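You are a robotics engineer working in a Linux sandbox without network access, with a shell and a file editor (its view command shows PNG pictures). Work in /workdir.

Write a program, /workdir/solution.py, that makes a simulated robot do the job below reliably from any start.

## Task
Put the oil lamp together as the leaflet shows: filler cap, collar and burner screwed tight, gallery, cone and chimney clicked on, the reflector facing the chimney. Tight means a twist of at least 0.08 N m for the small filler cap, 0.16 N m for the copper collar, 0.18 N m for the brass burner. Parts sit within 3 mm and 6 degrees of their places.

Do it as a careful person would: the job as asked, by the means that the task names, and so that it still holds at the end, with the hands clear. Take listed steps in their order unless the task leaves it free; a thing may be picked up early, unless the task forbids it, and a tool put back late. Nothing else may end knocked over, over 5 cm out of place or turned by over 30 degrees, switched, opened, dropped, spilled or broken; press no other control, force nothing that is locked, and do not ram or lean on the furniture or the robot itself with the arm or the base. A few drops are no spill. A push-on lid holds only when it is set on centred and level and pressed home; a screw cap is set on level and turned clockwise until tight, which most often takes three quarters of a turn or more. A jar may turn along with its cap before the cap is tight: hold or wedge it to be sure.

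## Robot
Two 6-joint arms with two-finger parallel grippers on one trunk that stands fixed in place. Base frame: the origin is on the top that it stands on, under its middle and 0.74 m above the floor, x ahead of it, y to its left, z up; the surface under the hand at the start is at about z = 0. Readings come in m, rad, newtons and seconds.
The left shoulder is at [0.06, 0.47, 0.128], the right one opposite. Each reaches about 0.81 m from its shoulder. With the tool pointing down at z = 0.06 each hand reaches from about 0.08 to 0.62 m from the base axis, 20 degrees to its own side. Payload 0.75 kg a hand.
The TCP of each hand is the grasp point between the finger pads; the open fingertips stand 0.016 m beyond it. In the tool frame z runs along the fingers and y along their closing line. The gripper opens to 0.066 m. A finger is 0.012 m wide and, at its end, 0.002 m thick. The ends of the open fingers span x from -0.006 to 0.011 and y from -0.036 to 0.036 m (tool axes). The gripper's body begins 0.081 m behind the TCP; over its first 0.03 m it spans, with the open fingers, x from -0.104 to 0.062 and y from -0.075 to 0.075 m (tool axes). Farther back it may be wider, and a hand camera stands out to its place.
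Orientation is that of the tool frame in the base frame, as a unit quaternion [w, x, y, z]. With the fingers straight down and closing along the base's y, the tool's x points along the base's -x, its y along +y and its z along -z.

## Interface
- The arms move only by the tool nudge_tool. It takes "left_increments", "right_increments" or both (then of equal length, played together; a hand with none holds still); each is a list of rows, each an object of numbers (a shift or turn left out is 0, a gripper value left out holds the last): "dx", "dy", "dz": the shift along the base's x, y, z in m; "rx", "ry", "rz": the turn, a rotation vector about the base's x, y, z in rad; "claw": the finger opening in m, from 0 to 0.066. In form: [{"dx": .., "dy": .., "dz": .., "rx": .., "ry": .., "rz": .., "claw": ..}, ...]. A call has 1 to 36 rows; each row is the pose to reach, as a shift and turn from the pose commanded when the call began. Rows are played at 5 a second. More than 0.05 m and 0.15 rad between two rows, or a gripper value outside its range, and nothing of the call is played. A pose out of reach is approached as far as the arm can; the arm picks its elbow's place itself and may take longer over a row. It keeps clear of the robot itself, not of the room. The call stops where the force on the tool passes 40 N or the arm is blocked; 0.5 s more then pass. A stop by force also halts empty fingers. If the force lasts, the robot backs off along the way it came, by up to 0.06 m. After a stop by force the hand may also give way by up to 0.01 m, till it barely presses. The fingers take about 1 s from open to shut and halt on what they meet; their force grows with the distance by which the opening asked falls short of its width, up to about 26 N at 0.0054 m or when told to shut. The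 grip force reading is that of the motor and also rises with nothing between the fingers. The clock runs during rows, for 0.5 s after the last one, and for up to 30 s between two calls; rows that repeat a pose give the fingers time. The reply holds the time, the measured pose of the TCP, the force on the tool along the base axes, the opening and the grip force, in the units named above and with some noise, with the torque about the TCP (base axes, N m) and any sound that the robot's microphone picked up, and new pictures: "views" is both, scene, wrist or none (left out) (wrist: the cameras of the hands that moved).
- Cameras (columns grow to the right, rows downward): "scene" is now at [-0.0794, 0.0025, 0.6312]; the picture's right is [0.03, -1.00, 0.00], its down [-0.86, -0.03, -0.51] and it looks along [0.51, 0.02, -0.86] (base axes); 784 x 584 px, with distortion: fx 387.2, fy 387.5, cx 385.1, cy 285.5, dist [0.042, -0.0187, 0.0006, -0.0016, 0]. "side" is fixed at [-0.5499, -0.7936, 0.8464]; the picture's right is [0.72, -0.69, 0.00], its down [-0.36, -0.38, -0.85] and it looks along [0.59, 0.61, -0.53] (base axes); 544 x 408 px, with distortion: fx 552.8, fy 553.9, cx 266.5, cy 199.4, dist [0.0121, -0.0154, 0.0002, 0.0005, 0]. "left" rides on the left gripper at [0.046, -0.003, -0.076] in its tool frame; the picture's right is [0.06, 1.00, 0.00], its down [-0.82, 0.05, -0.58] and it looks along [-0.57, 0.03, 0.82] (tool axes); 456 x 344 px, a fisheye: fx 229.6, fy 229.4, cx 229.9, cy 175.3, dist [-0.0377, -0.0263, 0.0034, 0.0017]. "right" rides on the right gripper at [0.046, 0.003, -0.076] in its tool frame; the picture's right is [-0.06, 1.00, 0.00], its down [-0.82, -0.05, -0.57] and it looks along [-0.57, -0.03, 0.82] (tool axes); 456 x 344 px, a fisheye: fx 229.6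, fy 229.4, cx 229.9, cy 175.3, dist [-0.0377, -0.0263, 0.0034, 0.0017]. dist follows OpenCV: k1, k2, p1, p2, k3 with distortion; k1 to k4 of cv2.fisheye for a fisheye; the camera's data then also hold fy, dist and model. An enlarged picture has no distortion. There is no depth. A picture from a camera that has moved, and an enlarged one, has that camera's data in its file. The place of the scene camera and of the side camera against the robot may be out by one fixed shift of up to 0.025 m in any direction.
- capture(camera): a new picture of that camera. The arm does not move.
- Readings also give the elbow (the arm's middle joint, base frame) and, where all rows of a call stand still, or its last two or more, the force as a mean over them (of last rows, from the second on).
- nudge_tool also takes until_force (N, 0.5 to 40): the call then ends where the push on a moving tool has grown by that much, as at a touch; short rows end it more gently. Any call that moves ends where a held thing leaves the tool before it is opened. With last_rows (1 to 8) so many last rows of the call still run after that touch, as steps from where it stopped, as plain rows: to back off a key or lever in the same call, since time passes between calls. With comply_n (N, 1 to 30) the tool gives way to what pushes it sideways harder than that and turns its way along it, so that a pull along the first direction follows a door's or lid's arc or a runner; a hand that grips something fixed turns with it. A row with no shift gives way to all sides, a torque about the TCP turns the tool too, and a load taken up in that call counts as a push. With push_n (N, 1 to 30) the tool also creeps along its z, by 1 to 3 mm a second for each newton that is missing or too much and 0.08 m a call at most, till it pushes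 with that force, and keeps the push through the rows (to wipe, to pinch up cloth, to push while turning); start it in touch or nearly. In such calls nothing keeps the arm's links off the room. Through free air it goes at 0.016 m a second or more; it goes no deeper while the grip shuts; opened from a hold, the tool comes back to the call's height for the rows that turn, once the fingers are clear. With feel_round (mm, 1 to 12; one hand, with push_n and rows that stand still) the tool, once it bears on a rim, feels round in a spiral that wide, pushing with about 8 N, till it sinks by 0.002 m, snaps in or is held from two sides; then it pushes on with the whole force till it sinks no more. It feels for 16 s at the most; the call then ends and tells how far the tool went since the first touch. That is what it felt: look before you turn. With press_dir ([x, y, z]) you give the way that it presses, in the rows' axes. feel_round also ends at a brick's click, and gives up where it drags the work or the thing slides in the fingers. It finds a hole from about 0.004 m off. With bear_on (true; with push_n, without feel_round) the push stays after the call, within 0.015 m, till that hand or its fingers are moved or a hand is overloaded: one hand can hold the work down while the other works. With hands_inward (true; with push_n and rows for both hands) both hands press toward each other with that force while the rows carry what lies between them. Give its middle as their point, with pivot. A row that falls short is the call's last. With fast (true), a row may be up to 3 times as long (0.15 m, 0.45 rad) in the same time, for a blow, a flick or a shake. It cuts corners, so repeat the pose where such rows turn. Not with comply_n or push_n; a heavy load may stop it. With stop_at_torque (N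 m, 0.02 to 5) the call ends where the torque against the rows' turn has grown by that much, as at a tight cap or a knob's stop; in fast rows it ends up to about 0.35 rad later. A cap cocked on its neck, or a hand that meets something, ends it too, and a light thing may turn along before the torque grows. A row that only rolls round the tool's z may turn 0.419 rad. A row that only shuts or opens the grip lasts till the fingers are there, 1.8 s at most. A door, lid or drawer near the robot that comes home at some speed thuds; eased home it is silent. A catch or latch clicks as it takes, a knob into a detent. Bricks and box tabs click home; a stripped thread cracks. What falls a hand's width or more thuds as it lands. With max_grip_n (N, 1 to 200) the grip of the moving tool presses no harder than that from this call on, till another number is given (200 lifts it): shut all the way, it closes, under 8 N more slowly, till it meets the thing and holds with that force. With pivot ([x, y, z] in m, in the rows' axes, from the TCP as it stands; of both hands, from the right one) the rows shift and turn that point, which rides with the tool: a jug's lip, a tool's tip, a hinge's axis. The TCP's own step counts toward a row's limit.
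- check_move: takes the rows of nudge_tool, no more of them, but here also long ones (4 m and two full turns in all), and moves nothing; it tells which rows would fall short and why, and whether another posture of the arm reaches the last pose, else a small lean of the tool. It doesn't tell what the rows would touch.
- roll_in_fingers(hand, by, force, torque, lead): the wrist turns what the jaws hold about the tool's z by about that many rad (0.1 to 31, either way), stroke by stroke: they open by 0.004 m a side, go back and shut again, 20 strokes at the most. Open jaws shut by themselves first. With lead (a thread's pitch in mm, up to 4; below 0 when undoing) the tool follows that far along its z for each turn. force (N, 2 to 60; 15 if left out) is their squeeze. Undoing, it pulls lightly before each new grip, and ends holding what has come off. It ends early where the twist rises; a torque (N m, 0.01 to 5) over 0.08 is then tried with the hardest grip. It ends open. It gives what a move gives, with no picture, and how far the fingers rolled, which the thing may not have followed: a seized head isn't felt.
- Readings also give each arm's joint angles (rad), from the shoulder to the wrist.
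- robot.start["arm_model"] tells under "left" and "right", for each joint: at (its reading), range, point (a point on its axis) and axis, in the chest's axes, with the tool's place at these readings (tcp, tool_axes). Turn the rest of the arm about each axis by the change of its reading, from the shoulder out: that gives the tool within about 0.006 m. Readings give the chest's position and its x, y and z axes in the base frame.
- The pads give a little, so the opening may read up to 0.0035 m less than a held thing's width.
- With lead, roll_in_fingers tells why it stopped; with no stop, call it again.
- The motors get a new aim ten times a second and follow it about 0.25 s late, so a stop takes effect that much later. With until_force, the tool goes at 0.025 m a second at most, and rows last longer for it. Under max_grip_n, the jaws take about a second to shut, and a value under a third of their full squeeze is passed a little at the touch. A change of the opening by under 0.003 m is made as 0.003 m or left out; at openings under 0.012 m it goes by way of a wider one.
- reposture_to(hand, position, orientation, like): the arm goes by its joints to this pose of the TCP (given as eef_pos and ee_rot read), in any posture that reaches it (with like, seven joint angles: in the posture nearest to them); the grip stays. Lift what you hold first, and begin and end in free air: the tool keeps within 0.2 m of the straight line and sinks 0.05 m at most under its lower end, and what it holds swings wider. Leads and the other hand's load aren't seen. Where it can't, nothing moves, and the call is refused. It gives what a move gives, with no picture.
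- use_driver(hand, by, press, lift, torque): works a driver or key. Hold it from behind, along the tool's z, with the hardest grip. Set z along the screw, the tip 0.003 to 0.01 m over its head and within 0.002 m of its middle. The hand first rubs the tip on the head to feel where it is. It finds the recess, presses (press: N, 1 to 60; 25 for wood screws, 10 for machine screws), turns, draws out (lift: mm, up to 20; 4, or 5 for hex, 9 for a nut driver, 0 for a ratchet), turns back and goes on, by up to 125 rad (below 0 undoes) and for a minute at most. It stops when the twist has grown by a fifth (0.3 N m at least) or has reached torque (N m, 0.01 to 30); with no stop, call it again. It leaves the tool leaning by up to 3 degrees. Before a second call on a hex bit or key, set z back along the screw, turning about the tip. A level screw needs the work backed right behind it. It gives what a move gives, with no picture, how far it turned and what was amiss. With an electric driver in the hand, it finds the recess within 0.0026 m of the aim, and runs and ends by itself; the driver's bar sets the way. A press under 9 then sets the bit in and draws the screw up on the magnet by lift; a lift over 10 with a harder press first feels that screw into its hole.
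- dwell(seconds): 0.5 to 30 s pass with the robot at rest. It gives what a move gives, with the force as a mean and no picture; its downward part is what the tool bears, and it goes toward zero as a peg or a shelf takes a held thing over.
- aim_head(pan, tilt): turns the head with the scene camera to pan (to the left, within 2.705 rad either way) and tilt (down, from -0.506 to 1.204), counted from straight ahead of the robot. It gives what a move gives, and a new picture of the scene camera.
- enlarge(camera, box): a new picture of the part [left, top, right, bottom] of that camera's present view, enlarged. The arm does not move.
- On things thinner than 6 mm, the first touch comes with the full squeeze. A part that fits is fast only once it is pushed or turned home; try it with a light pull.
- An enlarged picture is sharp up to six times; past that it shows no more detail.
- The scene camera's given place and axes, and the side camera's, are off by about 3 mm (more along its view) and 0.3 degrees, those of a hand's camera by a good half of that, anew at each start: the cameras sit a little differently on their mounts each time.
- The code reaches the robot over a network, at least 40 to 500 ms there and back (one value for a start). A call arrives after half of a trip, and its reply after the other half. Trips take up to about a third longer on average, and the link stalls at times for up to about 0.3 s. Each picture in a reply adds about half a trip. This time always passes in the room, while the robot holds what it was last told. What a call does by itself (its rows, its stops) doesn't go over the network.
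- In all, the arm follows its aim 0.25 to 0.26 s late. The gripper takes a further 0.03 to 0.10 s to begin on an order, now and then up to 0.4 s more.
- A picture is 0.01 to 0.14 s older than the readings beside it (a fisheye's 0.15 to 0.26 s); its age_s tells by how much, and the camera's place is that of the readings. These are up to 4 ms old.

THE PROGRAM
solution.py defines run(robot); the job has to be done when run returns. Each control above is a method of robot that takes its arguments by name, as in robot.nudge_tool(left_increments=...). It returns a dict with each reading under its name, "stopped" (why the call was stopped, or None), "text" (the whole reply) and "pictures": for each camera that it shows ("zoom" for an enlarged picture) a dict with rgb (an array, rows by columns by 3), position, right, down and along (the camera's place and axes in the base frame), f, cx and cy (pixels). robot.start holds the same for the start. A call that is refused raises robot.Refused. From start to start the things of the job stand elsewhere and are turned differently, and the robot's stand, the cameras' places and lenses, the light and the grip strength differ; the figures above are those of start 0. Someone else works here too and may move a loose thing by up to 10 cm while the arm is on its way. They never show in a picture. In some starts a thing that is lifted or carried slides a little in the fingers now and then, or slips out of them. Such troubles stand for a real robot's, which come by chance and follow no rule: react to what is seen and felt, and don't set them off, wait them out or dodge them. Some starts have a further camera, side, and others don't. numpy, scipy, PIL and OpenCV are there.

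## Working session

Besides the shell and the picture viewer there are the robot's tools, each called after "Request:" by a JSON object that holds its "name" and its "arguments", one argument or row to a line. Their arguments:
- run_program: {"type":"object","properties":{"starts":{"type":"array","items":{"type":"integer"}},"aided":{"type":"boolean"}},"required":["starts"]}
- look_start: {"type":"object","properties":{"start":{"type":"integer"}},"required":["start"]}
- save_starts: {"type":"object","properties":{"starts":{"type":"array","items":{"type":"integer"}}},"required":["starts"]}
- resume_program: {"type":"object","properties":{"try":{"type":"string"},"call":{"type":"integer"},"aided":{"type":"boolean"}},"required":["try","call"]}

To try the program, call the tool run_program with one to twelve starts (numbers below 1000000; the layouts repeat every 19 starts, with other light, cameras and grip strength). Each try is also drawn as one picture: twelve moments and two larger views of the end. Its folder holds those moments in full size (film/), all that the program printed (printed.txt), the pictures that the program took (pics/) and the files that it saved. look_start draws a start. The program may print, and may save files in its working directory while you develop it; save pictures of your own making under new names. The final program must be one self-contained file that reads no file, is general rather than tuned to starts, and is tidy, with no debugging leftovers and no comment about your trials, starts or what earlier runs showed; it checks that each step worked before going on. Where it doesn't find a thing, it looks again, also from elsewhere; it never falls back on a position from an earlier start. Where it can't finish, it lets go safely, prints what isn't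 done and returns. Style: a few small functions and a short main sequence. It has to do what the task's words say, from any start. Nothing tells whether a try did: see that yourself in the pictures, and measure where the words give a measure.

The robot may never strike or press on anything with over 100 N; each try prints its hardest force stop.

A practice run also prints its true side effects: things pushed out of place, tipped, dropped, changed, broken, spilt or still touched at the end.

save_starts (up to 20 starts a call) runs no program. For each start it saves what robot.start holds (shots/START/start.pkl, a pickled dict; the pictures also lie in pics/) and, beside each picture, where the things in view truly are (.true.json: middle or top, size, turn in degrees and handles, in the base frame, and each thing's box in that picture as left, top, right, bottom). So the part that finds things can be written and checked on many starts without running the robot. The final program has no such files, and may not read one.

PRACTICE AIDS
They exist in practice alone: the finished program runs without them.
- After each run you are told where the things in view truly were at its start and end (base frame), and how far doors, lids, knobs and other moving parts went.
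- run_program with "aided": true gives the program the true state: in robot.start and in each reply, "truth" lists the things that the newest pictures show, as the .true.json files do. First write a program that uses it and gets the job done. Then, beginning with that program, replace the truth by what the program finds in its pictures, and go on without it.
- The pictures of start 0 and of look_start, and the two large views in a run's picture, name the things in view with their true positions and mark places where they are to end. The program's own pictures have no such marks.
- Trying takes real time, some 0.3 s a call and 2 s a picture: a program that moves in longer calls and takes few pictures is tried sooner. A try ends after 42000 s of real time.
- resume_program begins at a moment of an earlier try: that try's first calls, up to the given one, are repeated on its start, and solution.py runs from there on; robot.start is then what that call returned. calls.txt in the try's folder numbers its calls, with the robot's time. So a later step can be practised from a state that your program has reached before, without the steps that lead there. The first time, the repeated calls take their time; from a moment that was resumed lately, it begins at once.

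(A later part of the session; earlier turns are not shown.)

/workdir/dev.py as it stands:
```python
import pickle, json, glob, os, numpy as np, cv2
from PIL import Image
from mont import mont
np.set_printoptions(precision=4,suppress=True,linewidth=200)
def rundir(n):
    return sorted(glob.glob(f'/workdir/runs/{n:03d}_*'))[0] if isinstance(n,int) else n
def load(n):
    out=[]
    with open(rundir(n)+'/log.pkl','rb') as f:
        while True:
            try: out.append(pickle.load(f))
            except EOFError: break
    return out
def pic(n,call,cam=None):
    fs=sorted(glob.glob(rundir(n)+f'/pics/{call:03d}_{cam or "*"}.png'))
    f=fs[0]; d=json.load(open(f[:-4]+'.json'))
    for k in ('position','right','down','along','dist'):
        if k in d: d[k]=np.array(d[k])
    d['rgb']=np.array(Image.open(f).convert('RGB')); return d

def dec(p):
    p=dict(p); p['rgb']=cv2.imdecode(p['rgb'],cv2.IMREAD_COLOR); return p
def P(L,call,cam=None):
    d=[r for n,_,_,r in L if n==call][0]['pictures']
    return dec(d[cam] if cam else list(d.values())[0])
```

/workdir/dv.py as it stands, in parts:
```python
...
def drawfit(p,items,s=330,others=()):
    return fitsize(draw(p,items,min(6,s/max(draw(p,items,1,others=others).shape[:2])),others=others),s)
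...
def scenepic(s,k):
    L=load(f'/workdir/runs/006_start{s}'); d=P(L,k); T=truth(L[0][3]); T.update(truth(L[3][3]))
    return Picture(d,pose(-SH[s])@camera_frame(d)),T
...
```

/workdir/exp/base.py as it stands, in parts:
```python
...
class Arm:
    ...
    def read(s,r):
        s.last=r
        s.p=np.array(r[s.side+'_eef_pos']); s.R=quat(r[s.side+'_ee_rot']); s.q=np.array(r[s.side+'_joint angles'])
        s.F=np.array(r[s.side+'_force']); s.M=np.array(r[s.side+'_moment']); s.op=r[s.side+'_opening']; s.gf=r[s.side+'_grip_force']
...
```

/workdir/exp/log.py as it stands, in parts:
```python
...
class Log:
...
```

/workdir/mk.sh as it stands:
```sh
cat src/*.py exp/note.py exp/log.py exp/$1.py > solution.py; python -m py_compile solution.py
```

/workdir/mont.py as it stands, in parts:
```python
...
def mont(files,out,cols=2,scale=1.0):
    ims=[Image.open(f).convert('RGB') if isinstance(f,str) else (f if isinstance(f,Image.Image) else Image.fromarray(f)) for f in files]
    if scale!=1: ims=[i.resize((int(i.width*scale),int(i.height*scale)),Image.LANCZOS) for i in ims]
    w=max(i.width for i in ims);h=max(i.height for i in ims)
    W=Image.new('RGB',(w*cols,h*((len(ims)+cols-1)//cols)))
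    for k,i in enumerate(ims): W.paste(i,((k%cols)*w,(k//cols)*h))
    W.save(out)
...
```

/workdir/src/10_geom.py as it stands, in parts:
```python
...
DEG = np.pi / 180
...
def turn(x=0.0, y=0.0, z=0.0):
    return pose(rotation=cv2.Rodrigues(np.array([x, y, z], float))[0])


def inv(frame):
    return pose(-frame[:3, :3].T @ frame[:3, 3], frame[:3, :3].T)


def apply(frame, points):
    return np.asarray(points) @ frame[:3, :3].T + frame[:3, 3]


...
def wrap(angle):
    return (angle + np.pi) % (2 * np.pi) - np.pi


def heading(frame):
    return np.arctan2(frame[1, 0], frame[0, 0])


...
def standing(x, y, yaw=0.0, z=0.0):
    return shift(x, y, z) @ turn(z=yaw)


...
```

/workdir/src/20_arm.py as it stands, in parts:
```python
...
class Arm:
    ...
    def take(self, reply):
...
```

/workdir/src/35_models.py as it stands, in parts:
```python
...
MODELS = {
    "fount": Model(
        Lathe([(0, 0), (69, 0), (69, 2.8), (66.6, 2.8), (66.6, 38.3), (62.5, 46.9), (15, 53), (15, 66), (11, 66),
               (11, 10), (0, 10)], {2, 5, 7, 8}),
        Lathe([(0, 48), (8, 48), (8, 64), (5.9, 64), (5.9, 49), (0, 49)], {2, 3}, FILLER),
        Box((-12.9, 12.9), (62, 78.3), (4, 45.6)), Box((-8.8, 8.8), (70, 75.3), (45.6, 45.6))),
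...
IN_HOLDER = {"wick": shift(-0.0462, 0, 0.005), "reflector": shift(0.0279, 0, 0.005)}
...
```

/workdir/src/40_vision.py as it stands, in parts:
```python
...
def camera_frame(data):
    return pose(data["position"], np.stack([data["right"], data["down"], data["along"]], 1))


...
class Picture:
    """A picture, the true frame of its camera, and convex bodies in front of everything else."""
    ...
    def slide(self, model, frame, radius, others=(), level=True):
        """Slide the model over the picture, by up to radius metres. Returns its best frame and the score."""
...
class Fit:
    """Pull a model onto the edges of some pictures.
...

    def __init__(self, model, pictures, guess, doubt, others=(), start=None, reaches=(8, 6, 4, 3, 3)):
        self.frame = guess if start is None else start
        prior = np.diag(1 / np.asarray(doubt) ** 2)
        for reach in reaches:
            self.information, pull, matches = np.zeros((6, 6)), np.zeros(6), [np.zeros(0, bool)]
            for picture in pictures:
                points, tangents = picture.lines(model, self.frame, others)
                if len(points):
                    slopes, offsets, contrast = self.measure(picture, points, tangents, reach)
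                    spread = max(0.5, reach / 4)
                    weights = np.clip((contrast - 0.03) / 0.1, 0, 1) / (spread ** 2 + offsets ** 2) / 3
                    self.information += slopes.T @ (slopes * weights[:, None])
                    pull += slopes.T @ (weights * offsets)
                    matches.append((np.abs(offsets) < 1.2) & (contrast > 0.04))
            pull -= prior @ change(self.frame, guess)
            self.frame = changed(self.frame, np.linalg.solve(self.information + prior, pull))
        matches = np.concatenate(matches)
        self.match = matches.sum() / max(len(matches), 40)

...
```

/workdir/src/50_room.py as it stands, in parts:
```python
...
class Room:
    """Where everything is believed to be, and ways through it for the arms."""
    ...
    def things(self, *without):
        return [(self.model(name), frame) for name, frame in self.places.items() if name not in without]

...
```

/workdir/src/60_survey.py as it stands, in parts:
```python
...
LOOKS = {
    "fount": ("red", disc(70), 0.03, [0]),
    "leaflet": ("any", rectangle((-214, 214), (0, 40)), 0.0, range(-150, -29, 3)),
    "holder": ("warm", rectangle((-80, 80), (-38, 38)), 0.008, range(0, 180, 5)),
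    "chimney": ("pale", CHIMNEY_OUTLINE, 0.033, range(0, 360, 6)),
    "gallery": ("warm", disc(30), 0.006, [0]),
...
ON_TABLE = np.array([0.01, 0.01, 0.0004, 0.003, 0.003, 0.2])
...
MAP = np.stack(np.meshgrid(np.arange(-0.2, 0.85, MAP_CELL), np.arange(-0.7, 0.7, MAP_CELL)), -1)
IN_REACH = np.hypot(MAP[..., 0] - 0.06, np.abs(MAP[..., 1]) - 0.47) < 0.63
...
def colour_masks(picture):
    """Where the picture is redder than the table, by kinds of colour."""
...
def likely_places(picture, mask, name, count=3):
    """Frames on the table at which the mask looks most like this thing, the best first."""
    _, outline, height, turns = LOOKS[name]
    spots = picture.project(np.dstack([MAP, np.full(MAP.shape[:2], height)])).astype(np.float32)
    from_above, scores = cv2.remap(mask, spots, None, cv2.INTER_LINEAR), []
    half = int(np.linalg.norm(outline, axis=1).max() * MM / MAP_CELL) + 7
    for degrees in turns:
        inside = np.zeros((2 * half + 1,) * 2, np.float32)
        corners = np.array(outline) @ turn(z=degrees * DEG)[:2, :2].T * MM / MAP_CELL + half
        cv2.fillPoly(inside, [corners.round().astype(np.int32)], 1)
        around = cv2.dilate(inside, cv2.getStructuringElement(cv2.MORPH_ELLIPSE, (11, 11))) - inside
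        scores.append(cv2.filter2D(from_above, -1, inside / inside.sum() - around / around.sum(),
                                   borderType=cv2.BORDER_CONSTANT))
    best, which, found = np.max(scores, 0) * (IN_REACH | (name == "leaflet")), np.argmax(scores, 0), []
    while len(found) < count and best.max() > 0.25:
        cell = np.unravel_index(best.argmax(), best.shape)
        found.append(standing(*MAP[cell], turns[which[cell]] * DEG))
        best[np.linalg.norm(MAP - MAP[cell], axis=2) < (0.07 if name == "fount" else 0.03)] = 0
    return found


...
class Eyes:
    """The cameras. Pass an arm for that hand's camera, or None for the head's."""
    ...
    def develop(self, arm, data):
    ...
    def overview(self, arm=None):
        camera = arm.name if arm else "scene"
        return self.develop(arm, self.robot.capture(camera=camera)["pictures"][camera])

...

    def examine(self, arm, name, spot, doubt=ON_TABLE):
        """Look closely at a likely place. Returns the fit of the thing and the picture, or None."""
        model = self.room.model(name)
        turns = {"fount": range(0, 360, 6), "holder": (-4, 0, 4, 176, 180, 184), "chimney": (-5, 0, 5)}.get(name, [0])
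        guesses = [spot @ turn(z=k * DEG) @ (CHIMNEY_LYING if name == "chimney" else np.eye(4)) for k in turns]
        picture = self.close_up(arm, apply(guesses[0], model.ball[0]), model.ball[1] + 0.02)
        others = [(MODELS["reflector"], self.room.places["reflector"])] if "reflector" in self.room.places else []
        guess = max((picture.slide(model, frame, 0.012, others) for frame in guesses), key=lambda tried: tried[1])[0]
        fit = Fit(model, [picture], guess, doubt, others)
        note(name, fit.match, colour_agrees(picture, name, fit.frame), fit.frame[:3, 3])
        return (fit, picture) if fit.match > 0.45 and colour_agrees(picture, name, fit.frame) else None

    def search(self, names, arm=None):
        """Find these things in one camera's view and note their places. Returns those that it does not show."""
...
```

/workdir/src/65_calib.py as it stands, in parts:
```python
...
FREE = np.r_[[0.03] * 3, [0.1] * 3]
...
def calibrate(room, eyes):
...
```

Request:
{"name": "run_program", "arguments": {
  "starts": [11,3],
  "aided": true
}}

```text
start 11: the program ran to its end; ended at 111 s after 49 calls; force stops 0; side effects: none; picture: runs/021_start11/film.png
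truly, at the start (base frame, m): lamp fount middle [0.26, -0.036, 0.033], turned -40.0 degrees; lamp wick middle [0.281, 0.294, 0.056], turned -90.0 degrees; tin reflector middle [0.274, 0.22, 0.097], turned -90.0 degrees; small filler cap middle [0.129, 0.054, 0.01], turned -78.0 degrees; copper collar middle [0.181, 0.237, 0.013], turned 47.0 degrees; brass burner middle [0.249, -0.224, 0.017], turned 128.0 degrees; pronged gallery middle [0.126, -0.332, 0.007], turned -157.0 degrees; flame cone middle [0.113, -0.089, 0.016], turned 127.0 degrees; glass chimney middle [0.408, -0.323, 0.031], turned -92.0 degrees; leaflet middle [0.565, 0.062, 0.133], turned -71.0 degrees; wick holder middle [0.281, 0.248, 0.023], turned -90.0 degrees
truly, at the end (base frame, m): lamp fount middle [0.26, -0.036, 0.033], turned -40.0 degrees; lamp wick middle [0.281, 0.294, 0.056], turned -90.0 degrees; tin reflector middle [0.274, 0.22, 0.097], turned -90.0 degrees; small filler cap middle [0.129, 0.054, 0.01], turned -78.0 degrees; copper collar middle [0.181, 0.237, 0.013], turned 47.0 degrees; brass burner middle [0.249, -0.224, 0.017], turned 128.0 degrees; pronged gallery middle [0.126, -0.332, 0.007], turned -157.0 degrees; flame cone middle [0.113, -0.089, 0.016], turned 127.0 degrees; glass chimney middle [0.408, -0.323, 0.031], turned -92.0 degrees; wick holder middle [0.281, 0.248, 0.023], turned -90.0 degrees
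  . fount 0.848 True [ 0.27 -0.05 -0.  ]
  . holder 0.578 True [ 0.29  0.24 -0.  ]
  . fount view 0.877 [-9.1   1.07  1.82 -1.25 -1.13 -0.31]
  . fount view 0.873 [ 0.65  1.32  0.8   0.1  -0.34  0.22]
  . fount view 0.837 [-1.35 -0.21 -3.61  0.72  0.17 -0.03]
  . fount view 0.894 [ 0.87 -1.54  1.43 -0.17  0.11 -0.06]
  . fount view 0.873 [ 1.63  0.2  -0.45  0.26 -0.15  0.03]
  . fount view 0.871 [ 0.27 -1.    0.07 -0.18  0.02  0.22]
  . fount view 0.949 [-0.55 -0.32  0.34 -0.15  0.5  -0.11]
  . fount view 0.919 [ 4.38  9.82  7.27  1.86 -0.02 -3.68]
  . fount view 0.884 [ 3.56  5.28  1.98  0.36  0.07 -0.24]
  . fount view 0.917 [-2.34 -0.38 -0.55 -0.27 -0.02  0.15]
  . fount view 0.859 [-1.01 -0.26 -1.44 -0.03 -0.06 -0.15]
  . fount view 0.879 [-0.12  2.24 -0.26  0.07  0.57  0.16]
  . fount view 0.86 [ 0.45 -0.35 -0.49  0.   -0.23 -0.08]
  . fount view 0.879 [ 0.4  -0.02  0.79 -0.11  0.39  0.01]
  . misses [0.05 0.96 0.67 0.83 0.3  0.64 0.62 0.72 0.88 1.   0.49 0.6  1.04 0.35 0.81] [ -9.78  -0.38   2.52  18.43  29.58 -10.23  -0.05   0.95  -0.45  -0.88  -1.38  -0.15 -12.21  -1.81   9.27  23.22  25.99 -89.62  -1.92  -2.     1.17  -1.85  -0.02   0.   -12.87  12.74   2.23  -1.96
   0.61  -1.14]
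cpu 11.575342936
  . fount 0.857 True [ 0.25 -0.04 -0.  ]
  . holder 0.436 True [0.28 0.25 0.  ]
  . holder 0.118 True [ 0.26 -0.68 -0.  ]
  . holder 0.095 True [ 0.61 -0.68 -0.  ]
  . chimney 0.218 True [-0.13  0.38  0.05]
  . chimney 0.823 True [ 0.47 -0.3   0.05]
  . gallery 0.812 True [ 0.12 -0.33  0.  ]
  . burner 0.925 True [ 0.25 -0.23  0.  ]
  . collar 0.869 True [0.18 0.24 0.  ]
  . cone 0.782 True [ 0.11 -0.09  0.  ]
  . cap 0.7 True [0.12 0.05 0.  ]
missing ['holder']
reflector [10.09 -9.6 ] ; wick [ 7.98 -9.76] ; fount [-4.54 -0.46] -0.3; leaflet [-672. -417.] -19.0; chimney [-4.53 -0.62] ; gallery [-4.58 -2.29] ; burner [-1.42 -6.4 ] ; collar [-5.49  1.44] ; cone [-5.11 -1.05] ; cap [-5.42  0.04] ; 
cpu 17.777977403

start 3: the program ran to its end; ended at 106 s after 50 calls; force stops 0; side effects: none; picture: runs/021_start3/film.png
truly, at the start (base frame, m): lamp fount middle [0.236, -0.032, 0.033], turned -129.0 degrees; lamp wick middle [0.3, 0.214, 0.056], turned -90.0 degrees; tin reflector middle [0.293, 0.14, 0.097], turned -90.0 degrees; small filler cap middle [0.185, 0.182, 0.01], turned 163.0 degrees; copper collar middle [0.204, 0.243, 0.013], turned -18.0 degrees; brass burner middle [-0.001, -0.124, 0.017], turned 149.0 degrees; pronged gallery middle [0.27, -0.252, 0.007], turned -78.0 degrees; flame cone middle [0.083, -0.249, 0.016], turned 136.0 degrees; glass chimney middle [0.38, -0.249, 0.031], turned -34.0 degrees; wick holder middle [0.3, 0.168, 0.023], turned -90.0 degrees; leaflet middle [0.568, -0.128, 0.133], turned -100.0 degrees
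truly, at the end (base frame, m): lamp fount middle [0.236, -0.032, 0.033], turned -129.0 degrees; lamp wick middle [0.3, 0.214, 0.056], turned -90.0 degrees; tin reflector middle [0.293, 0.14, 0.097], turned -90.0 degrees; small filler cap middle [0.185, 0.182, 0.01], turned 163.0 degrees; copper collar middle [0.204, 0.243, 0.013], turned -18.0 degrees; brass burner middle [-0.001, -0.124, 0.017], turned 149.0 degrees; pronged gallery middle [0.27, -0.252, 0.007], turned -78.0 degrees; flame cone middle [0.083, -0.249, 0.016], turned 136.0 degrees; glass chimney middle [0.38, -0.249, 0.031], turned -34.0 degrees; wick holder middle [0.3, 0.168, 0.023], turned -90.0 degrees
  . fount 0.738 True [ 0.22 -0.04 -0.01]
  . holder 0.597 True [0.29 0.16 0.  ]
  . fount view 0.89 [17.31  7.4   4.01 -0.04 -0.59 -0.74]
  . fount view 0.919 [ 2.2  -2.22 -1.07 -0.27 -0.96  0.13]
  . fount view 0.919 [-0.71 -0.94  0.29  0.48 -0.19  0.12]
  . fount view 0.914 [ 0.13  0.38 -0.92 -0.01 -0.05  0.11]
  . fount view 0.879 [ 0.18 -1.59  0.51  0.03  0.06  0.23]
  . fount view 0.849 [-0.67  0.3   0.15  0.22  0.47 -0.03]
  . fount view 0.903 [-0.8   0.51 -1.49 -0.23 -0.02  0.14]
  . fount view 0.938 [12.85 11.09  8.78  0.66 -1.61  5.15]
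  . fount view 0.866 [ 7.66  6.69  3.92  0.78 -0.93 -0.28]
  . fount view 0.879 [-1.4  -2.75 -3.68 -1.45  0.88  0.1 ]
  . fount view 0.924 [ 0.87  0.16  0.28 -0.05  0.24  0.22]
  . fount view 0.942 [ 0.46 -0.86 -0.22 -0.11  0.1   0.2 ]
  . fount view 0.878 [-0.37 -0.7  -0.88 -0.31  0.05  0.08]
  . fount view 0.913 [0.08 0.56 0.15 0.44 0.44 0.03]
  . misses [0.37 0.8  0.67 0.5  0.69 0.74 0.93 1.   0.65 0.77 0.61 0.65 0.44 0.59 0.83] [-6.8   0.99  8.7  19.96 -2.24 40.03 -0.39 -1.42 -0.24 -3.9  -3.91  0.11 -8.43  0.56  4.64  5.24 18.92 52.8  -1.   -1.93  4.04 -2.22 -1.16  0.62 11.91 -1.34  7.94  0.75 -2.76 30.12]
cpu 11.978333455
  . fount 0.892 True [ 0.23 -0.03 -0.  ]
  . holder 0.511 True [0.29 0.17 0.  ]
  . chimney 0.154 True [ 0.37 -0.31  0.05]
  . chimney 0.059 True [0.6  0.59 0.05]
  . chimney 0.093 True [0.57 0.58 0.05]
  . gallery 0.837 True [ 0.28 -0.25  0.  ]
  . burner 0.44 False [ 0.62 -0.19 -0.  ]
  . burner 0.265 True [ 0.19  0.24 -0.  ]
  . burner 0.456 False [ 0.49 -0.24 -0.  ]
  . collar 0.861 True [0.19 0.24 0.  ]
  . cone 0.885 True [ 0.09 -0.26  0.  ]
  . cap 0.85 True [0.18 0.18 0.  ]
missing ['chimney', 'burner']
reflector [-5.41  2.36] ; wick [-11.26   2.34] ; fount [-1.84 -0.27] 1.8; leaflet [-675.  -154.5] 10.0; holder [-9.12  2.18] 2.7; gallery [ 5.93 -1.45] ; collar [-10.9   -0.46] ; cone [ 4.19 -6.75] ; cap [-9.88 -1.57] ; 
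cpu 18.201798402
```

```bash
cd /workdir && cat > t4.py <<'E'
from dv import *
L=load('runs/021_start3'); 
print([(n,nm) for n,nm,_,_ in L if nm!='nudge_tool'])
d=P(L,3); p=Picture(d,camera_frame(d))
m=colour_masks(p)
mont([d['rgb'],P(L,4)['rgb']]+[(np.dstack([m[k]]*3)*255).astype(np.uint8) for k in ('any','pale')],'v/a.png',2,.8)
E
python t4.py
```

```text
[(0, 'start'), (3, 'capture'), (4, 'enlarge'), (5, 'capture'), (6, 'enlarge'), (8, 'enlarge'), (10, 'enlarge'), (12, 'enlarge'), (14, 'enlarge'), (16, 'enlarge'), (18, 'enlarge'), (20, 'enlarge'), (23, 'enlarge'), (25, 'enlarge'), (27, 'enlarge'), (29, 'enlarge'), (31, 'enlarge'), (33, 'enlarge'), (35, 'enlarge'), (37, 'capture'), (38, 'enlarge'), (39, 'enlarge'), (40, 'enlarge'), (41, 'enlarge'), (42, 'enlarge'), (43, 'enlarge'), (44, 'enlarge'), (45, 'enlarge'), (46, 'enlarge'), (47, 'enlarge'), (48, 'enlarge'), (49, 'enlarge'), (50, 'capture')]
```

View /workdir/v/a.png

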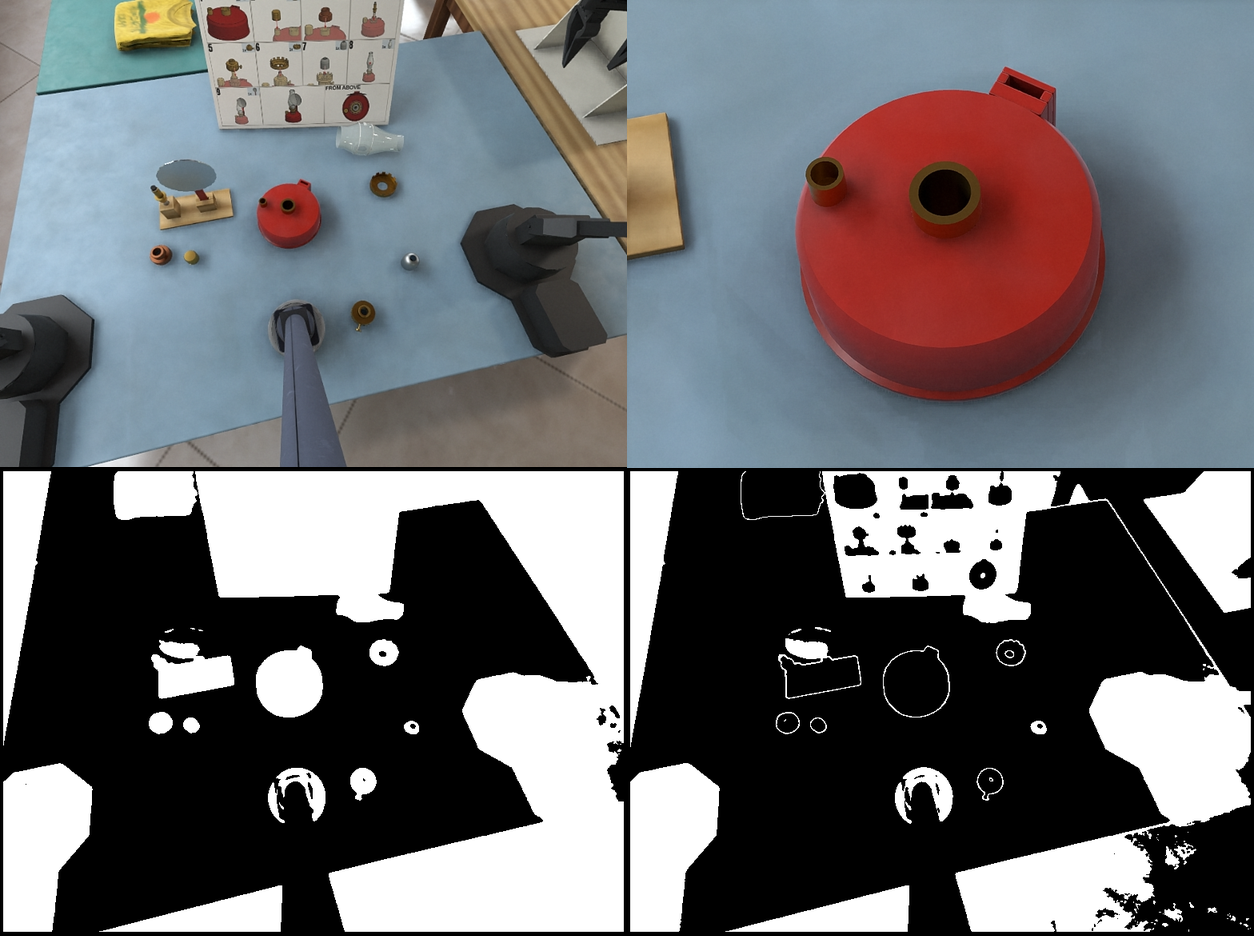

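```bash
cd /workdir && cat >> dv.py <<'E'
class Replay:
    """stands in for the robot: overview from a log, zooms by upscaling"""
    def __init__(s,L,k):
        s.start=dict(L[0][3]); s.start['pictures']={c:dec(p) for c,p in L[0][3]['pictures'].items()}
        s.last=[r for n,_,_,r in L if n<=k and 'left_eef_pos' in r][-1]; s.pic=P(L,k,'scene')
        s.T={t['name'].split()[-1]:t for r in (L[0][3],L[k][3]) for t in r.get('truth',[]) if not(t['name']=='leaflet' and abs(t['centre'][1])>.5)}
    def capture(s,camera): return {'pictures':{'scene':s.pic}}
    def enlarge(s,camera,box):
        d=dict(s.pic); k=784/(box[2]-box[0]); z=dict(d,f=d['f']*k,cx=(d['cx']-box[0]+.5)*k-.5,cy=(d['cy']-box[1]+.5)*k-.5,fy=d['fy']*k)
        z['rgb']=cv2.resize(d['rgb'][box[1]:box[3],box[0]:box[2]],None,fx=k,fy=k,interpolation=cv2.INTER_CUBIC)
        return {'pictures':{'zoom':z}}
def replay(run,k=3):
    r=Replay(load(run),k); room=Room(r)
    for a in room.arms: a.take(r.last)
    return r,room,Eyes(room)
E
cat > t4.py <<'E'
from dv import *
r,room,eyes=replay('runs/021_start3'); L=load('runs/021_start3')
p=eyes.overview(); im=p.data['rgb'].copy(); im[p.free==0]//=2; im[p.free==0,0]+=100
z=eyes.develop(None,P(L,4)); g=standing(.225,-.03,-129*DEG); ims=[im]
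for a in (-3,0,3):
    s=z.slide(MODELS['fount'],g@turn(z=a*DEG),.02)
    f=Fit(MODELS['fount'],[z],s[0],np.r_[FREE[:3],ON_TABLE[3:]]); print(s[1],f.match,f.frame[:3,3]*1000,heading(f.frame)/DEG, np.sqrt(np.diag(np.linalg.inv(f.information+np.diag(np.r_[FREE[:3],ON_TABLE[3:]]**-2))))*1000)
    f=Fit(MODELS['fount'],[z],s[0],np.r_[FREE[:3],ON_TABLE[3:]],reaches=(14,11,8,6,4,3,3)); print(s[1],f.match,f.frame[:3,3]*1000,heading(f.frame)/DEG)
mont([im,drawfit(z,[(MODELS['fount'],f.frame)],584)],'v/a.png',2,.9)
E
python t4.py
```

```text
0.7547288537025452 0.7395264116575592 [216.2  -37.85  -8.93] -131.55718165813207 [0.17 0.06 0.28 1.32 1.4  2.27]
0.7547288537025452 0.8900900900900901 [216.36 -37.87  -9.13] -128.89189902004193
0.837868332862854 0.8936936936936937 [216.32 -37.87  -9.08] -128.8873839206106 [0.16 0.06 0.26 1.23 1.36 1.24]
0.837868332862854 0.8880866425992779 [216.37 -37.88  -9.14] -128.88877850249204
0.7636181116104126 0.7324955116696589 [216.24 -37.84  -8.94] -126.25328048813354 [0.17 0.06 0.28 1.29 1.39 2.27]
0.7636181116104126 0.8880866425992779 [216.37 -37.88  -9.14] -128.8878098475043
```

View /workdir/v/a.png

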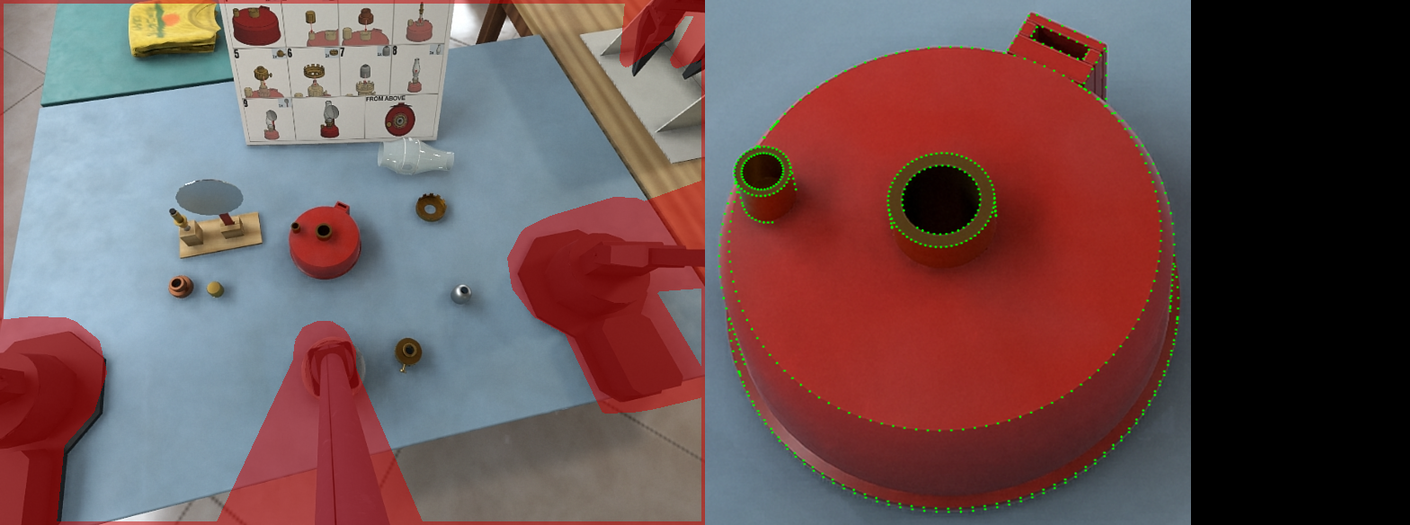

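```bash
cd /workdir && cat > t5.py <<'E'
from dv import *
T=pickle.load(open('truth0.pkl','rb'))
print(type(T), list(T)[:3] if isinstance(T,dict) else len(T))
for s in range(19):
    t=T[s]
    print(s,*[f"{n} {np.round(t[n]['centre'][:2],2)} {t[n]['yaw']:.0f}" for n in t if n.split()[-1] in('leaflet','holder','fount','chimney')])
E
python t5.py
```

```text
<class 'dict'> [0, 1, 2]
0 fount [ 0.26 -0.08] -109 chimney [ 0.31 -0.27] 11 leaflet [ 0.52 -0.02] -85 holder [0.2 0.3] -66
1 fount [0.16 0.09] -124 chimney [ 0.26 -0.12] -170 holder [0.31 0.28] -80 leaflet [0.49 0.13] -94
2 fount [0.22 0.08] -7 chimney [ 0.41 -0.34] -56 holder [0.31 0.32] -82 leaflet [0.54 0.04] -78
3 fount [ 0.24 -0.03] -129 chimney [ 0.38 -0.25] -34 holder [0.3  0.17] -90 leaflet [ 0.57 -0.13] -100
4 fount [0.32 0.02] -66 chimney [ 0.33 -0.23] 167 holder [0.24 0.26] -121 leaflet [ 0.59 -0.01] -86
5 fount [0.23 0.05] -109 chimney [ 0.26 -0.22] -162 holder [0.23 0.29] -52 leaflet [0.55 0.11] -91
6 fount [0.23 0.06] 15 chimney [ 0.33 -0.32] -85 leaflet [ 0.51 -0.01] -82 holder [0.34 0.3 ] -96
7 fount [0.36 0.  ] 23 chimney [ 0.25 -0.27] -162 holder [0.3  0.23] -95 leaflet [0.63 0.08] -86
8 fount [ 0.3  -0.07] -74 chimney [ 0.35 -0.34] -78 holder [0.29 0.15] -84 leaflet [ 0.57 -0.1 ] -98
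9 fount [0.33 0.1 ] -48 chimney [ 0.36 -0.26] 124 holder [0.4  0.32] -73 leaflet [ 0.6  -0.01] -96
10 fount [0.25 0.  ] -60 chimney [ 0.35 -0.22] -108 leaflet [0.5  0.13] -101 holder [0.29 0.26] -100
11 fount [ 0.26 -0.04] -40 chimney [ 0.41 -0.32] -92 leaflet [0.56 0.06] -71 holder [0.28 0.25] -90
12 fount [0.38 0.02] -15 chimney [ 0.42 -0.14] 166 holder [0.29 0.26] -106 leaflet [ 0.64 -0.02] -93
13 fount [ 0.15 -0.04] -83 chimney [ 0.17 -0.27] 179 leaflet [ 0.51 -0.07] -95 holder [0.22 0.26] -91
14 fount [0.34 0.01] 149 chimney [ 0.25 -0.31] 92 holder [0.4  0.24] -85 leaflet [ 0.62 -0.01] -90
15 fount [0.33 0.13] 69 chimney [ 0.39 -0.18] 35 holder [0.31 0.32] -65 leaflet [0.57 0.03] -98
16 fount [ 0.2  -0.05] -44 chimney [ 0.13 -0.27] -157 leaflet [0.54 0.06] -88 holder [0.27 0.36] -123
17 fount [0.28 0.02] -75 chimney [ 0.33 -0.26] -142 holder [0.32 0.27] -77 leaflet [ 0.58 -0.05] -97
18 fount [ 0.34 -0.06] 90 chimney [ 0.06 -0.25] -159 holder [0.36 0.12] -97 leaflet [ 0.59 -0.05] -93
```

```bash
cd /workdir && python - <<'E'
s=open('src/60_survey.py').read()
s=s.replace('''< 0.63
''','''< 0.63
AHEAD = (np.abs(MAP[..., 0] - 0.5) < 0.2) & (np.abs(MAP[..., 1]) < 0.3)
''',1)
s=s.replace('(IN_REACH | (name == "leaflet"))','(AHEAD if name == "leaflet" else IN_REACH)')
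s=s.replace('''        others = [(MODELS["reflector"], self.room.places["reflector"])] if "reflector" in self.room.places else []
        guess = max((picture.slide(model, frame, 0.012, others) for frame in guesses), key=lambda tried: tried[1])[0]
        fit = Fit(model, [picture], guess, doubt, others)
''','''        guess = max((picture.slide(model, frame, 0.012, self.hiding(name, frame)) for frame in guesses),
                    key=lambda tried: tried[1])[0]
        fit = Fit(model, [picture], guess, doubt, self.hiding(name, guess))
''')
s=s.replace('''    def examine(self''','''    def hiding(self, name, frame):
        """The things that may hide a part of this one."""
        if name == "holder":
            return [(MODELS[part], frame @ IN_HOLDER[part]) for part in self.room.in_holder]
        return self.room.things(name, "leaflet")

    def examine(self''')
open('src/60_survey.py','w').write(s)
s=open('src/40_vision.py').read()
s=s.replace("reaches=(8, 6, 4, 3, 3)","reaches=(14, 11, 8, 6, 4, 3, 3)")
open('src/40_vision.py','w').write(s)
E
cat >> dv.py <<'E'
CEN={'fount':(0,.0047,0),'leaflet':(0,.093,0),'chimney':(0,0,.075),'reflector':(0,-.0045,.09)}
def cmp(T,room):
    for n,f in room.places.items():
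        if n in T and n not in('wick','reflector'):
            t=T[n]; print(n,np.round((apply(f,CEN.get(n,(0,0,0)))[:2]-t['centre'][:2])*1000).astype(int),round(wrap(heading(f)-t['yaw']*DEG)/DEG) if n in('fount','leaflet','holder') else '',end='; ')
    print()
E
cat > t4.py <<'E'
from dv import *
import dv
dv.note=lambda *a:None
for run in ['runs/021_start3','runs/021_start11']+[f'runs/006_start{s}' for s in (0,2,4,7,14,16)]:
    r,room,eyes=replay(run)
    print(run,eyes.search(list(LOOKS))); cmp(r.T,room)
E
time python t4.py
```

```text
runs/021_start3 ['fount', 'chimney', 'gallery', 'burner']
leaflet [-21  -7] 1; holder [-21  -9] 0; collar [-20 -10] ; cone [-18  -7] ; cap [-21 -10] ; 
runs/021_start11 ['holder', 'chimney', 'gallery', 'burner', 'collar', 'cone']
fount [  8 -11] 0; leaflet [ 6 -8] -1; cap [  8 -11] ; 
runs/006_start0 ['fount', 'holder', 'chimney', 'gallery']
leaflet [ 1 -3] 1; burner [ 9 -4] ; collar [5 1] ; cone [5 0] ; cap [6 2] ; 
runs/006_start2 ['fount', 'holder', 'chimney', 'gallery', 'burner', 'collar', 'cone', 'cap']
leaflet [18 -4] 0; 
runs/006_start4 ['fount', 'holder', 'chimney', 'gallery']
leaflet [14 -2] -1; burner [11 -6] ; collar [15 -2] ; cone [16 -3] ; cap [15 -2] ; 
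runs/006_start7 ['fount', 'holder', 'chimney', 'gallery', 'collar']
leaflet [-18  -7] -1; burner [-12   1] ; cone [-13  -5] ; cap [-14  -8] ; 
runs/006_start14 ['fount', 'holder', 'chimney', 'gallery', 'burner', 'cone']
leaflet [-24 -11] 0; collar [-18  -6] ; cap [-18  -5] ; 
runs/006_start16 ['gallery']
fount [-9  7] 0; leaflet [-7  0] 1; holder [-9 10] 0; chimney [-11   5] ; burner [-2  4] ; collar [-9  9] ; cone [-11   9] ; cap [-12   9] ; 
real	0m53.653s
user	0m47.805s
sys	0m4.814s
```

```bash
cd /workdir && cat > exp/note.py <<'E'


_notes=open('notes.txt','w')
def note(*a): print(*[round(float(x),3) if isinstance(x,(float,np.floating)) else x for x in a],file=_notes,flush=True)
E
cat > exp/e10.py <<'E'
import time
def cmp(robot,room):
    robot.capture(camera='scene'); out='CMP '
    for n,f in room.places.items():
        if n in robot.T and n not in('wick',):
            t=robot.T[n]; c={'fount':(0,.0047,0),'leaflet':(0,.093,0),'chimney':(0,0,.075),'reflector':(0,-.0045,.09)}.get(n,(0,0,0))
            out+=f"{n[:4]}{np.round((apply(f,c)[:2]-t['centre'][:2])*1000).astype(int)}{round(wrap(heading(f)-t['yaw']*DEG)/DEG) if n in('fount','leaflet','holder') else ''} "
    note(out)
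def run(robot):
    robot=Log(robot); room=Room(robot); eyes=Eyes(room); t=time.process_time()
    calibrate(room,eyes)
    note('MISSING',eyes.search(list(LOOKS))); cmp(robot,room)
E
sh mk.sh e10
```

```text
(no output)
```

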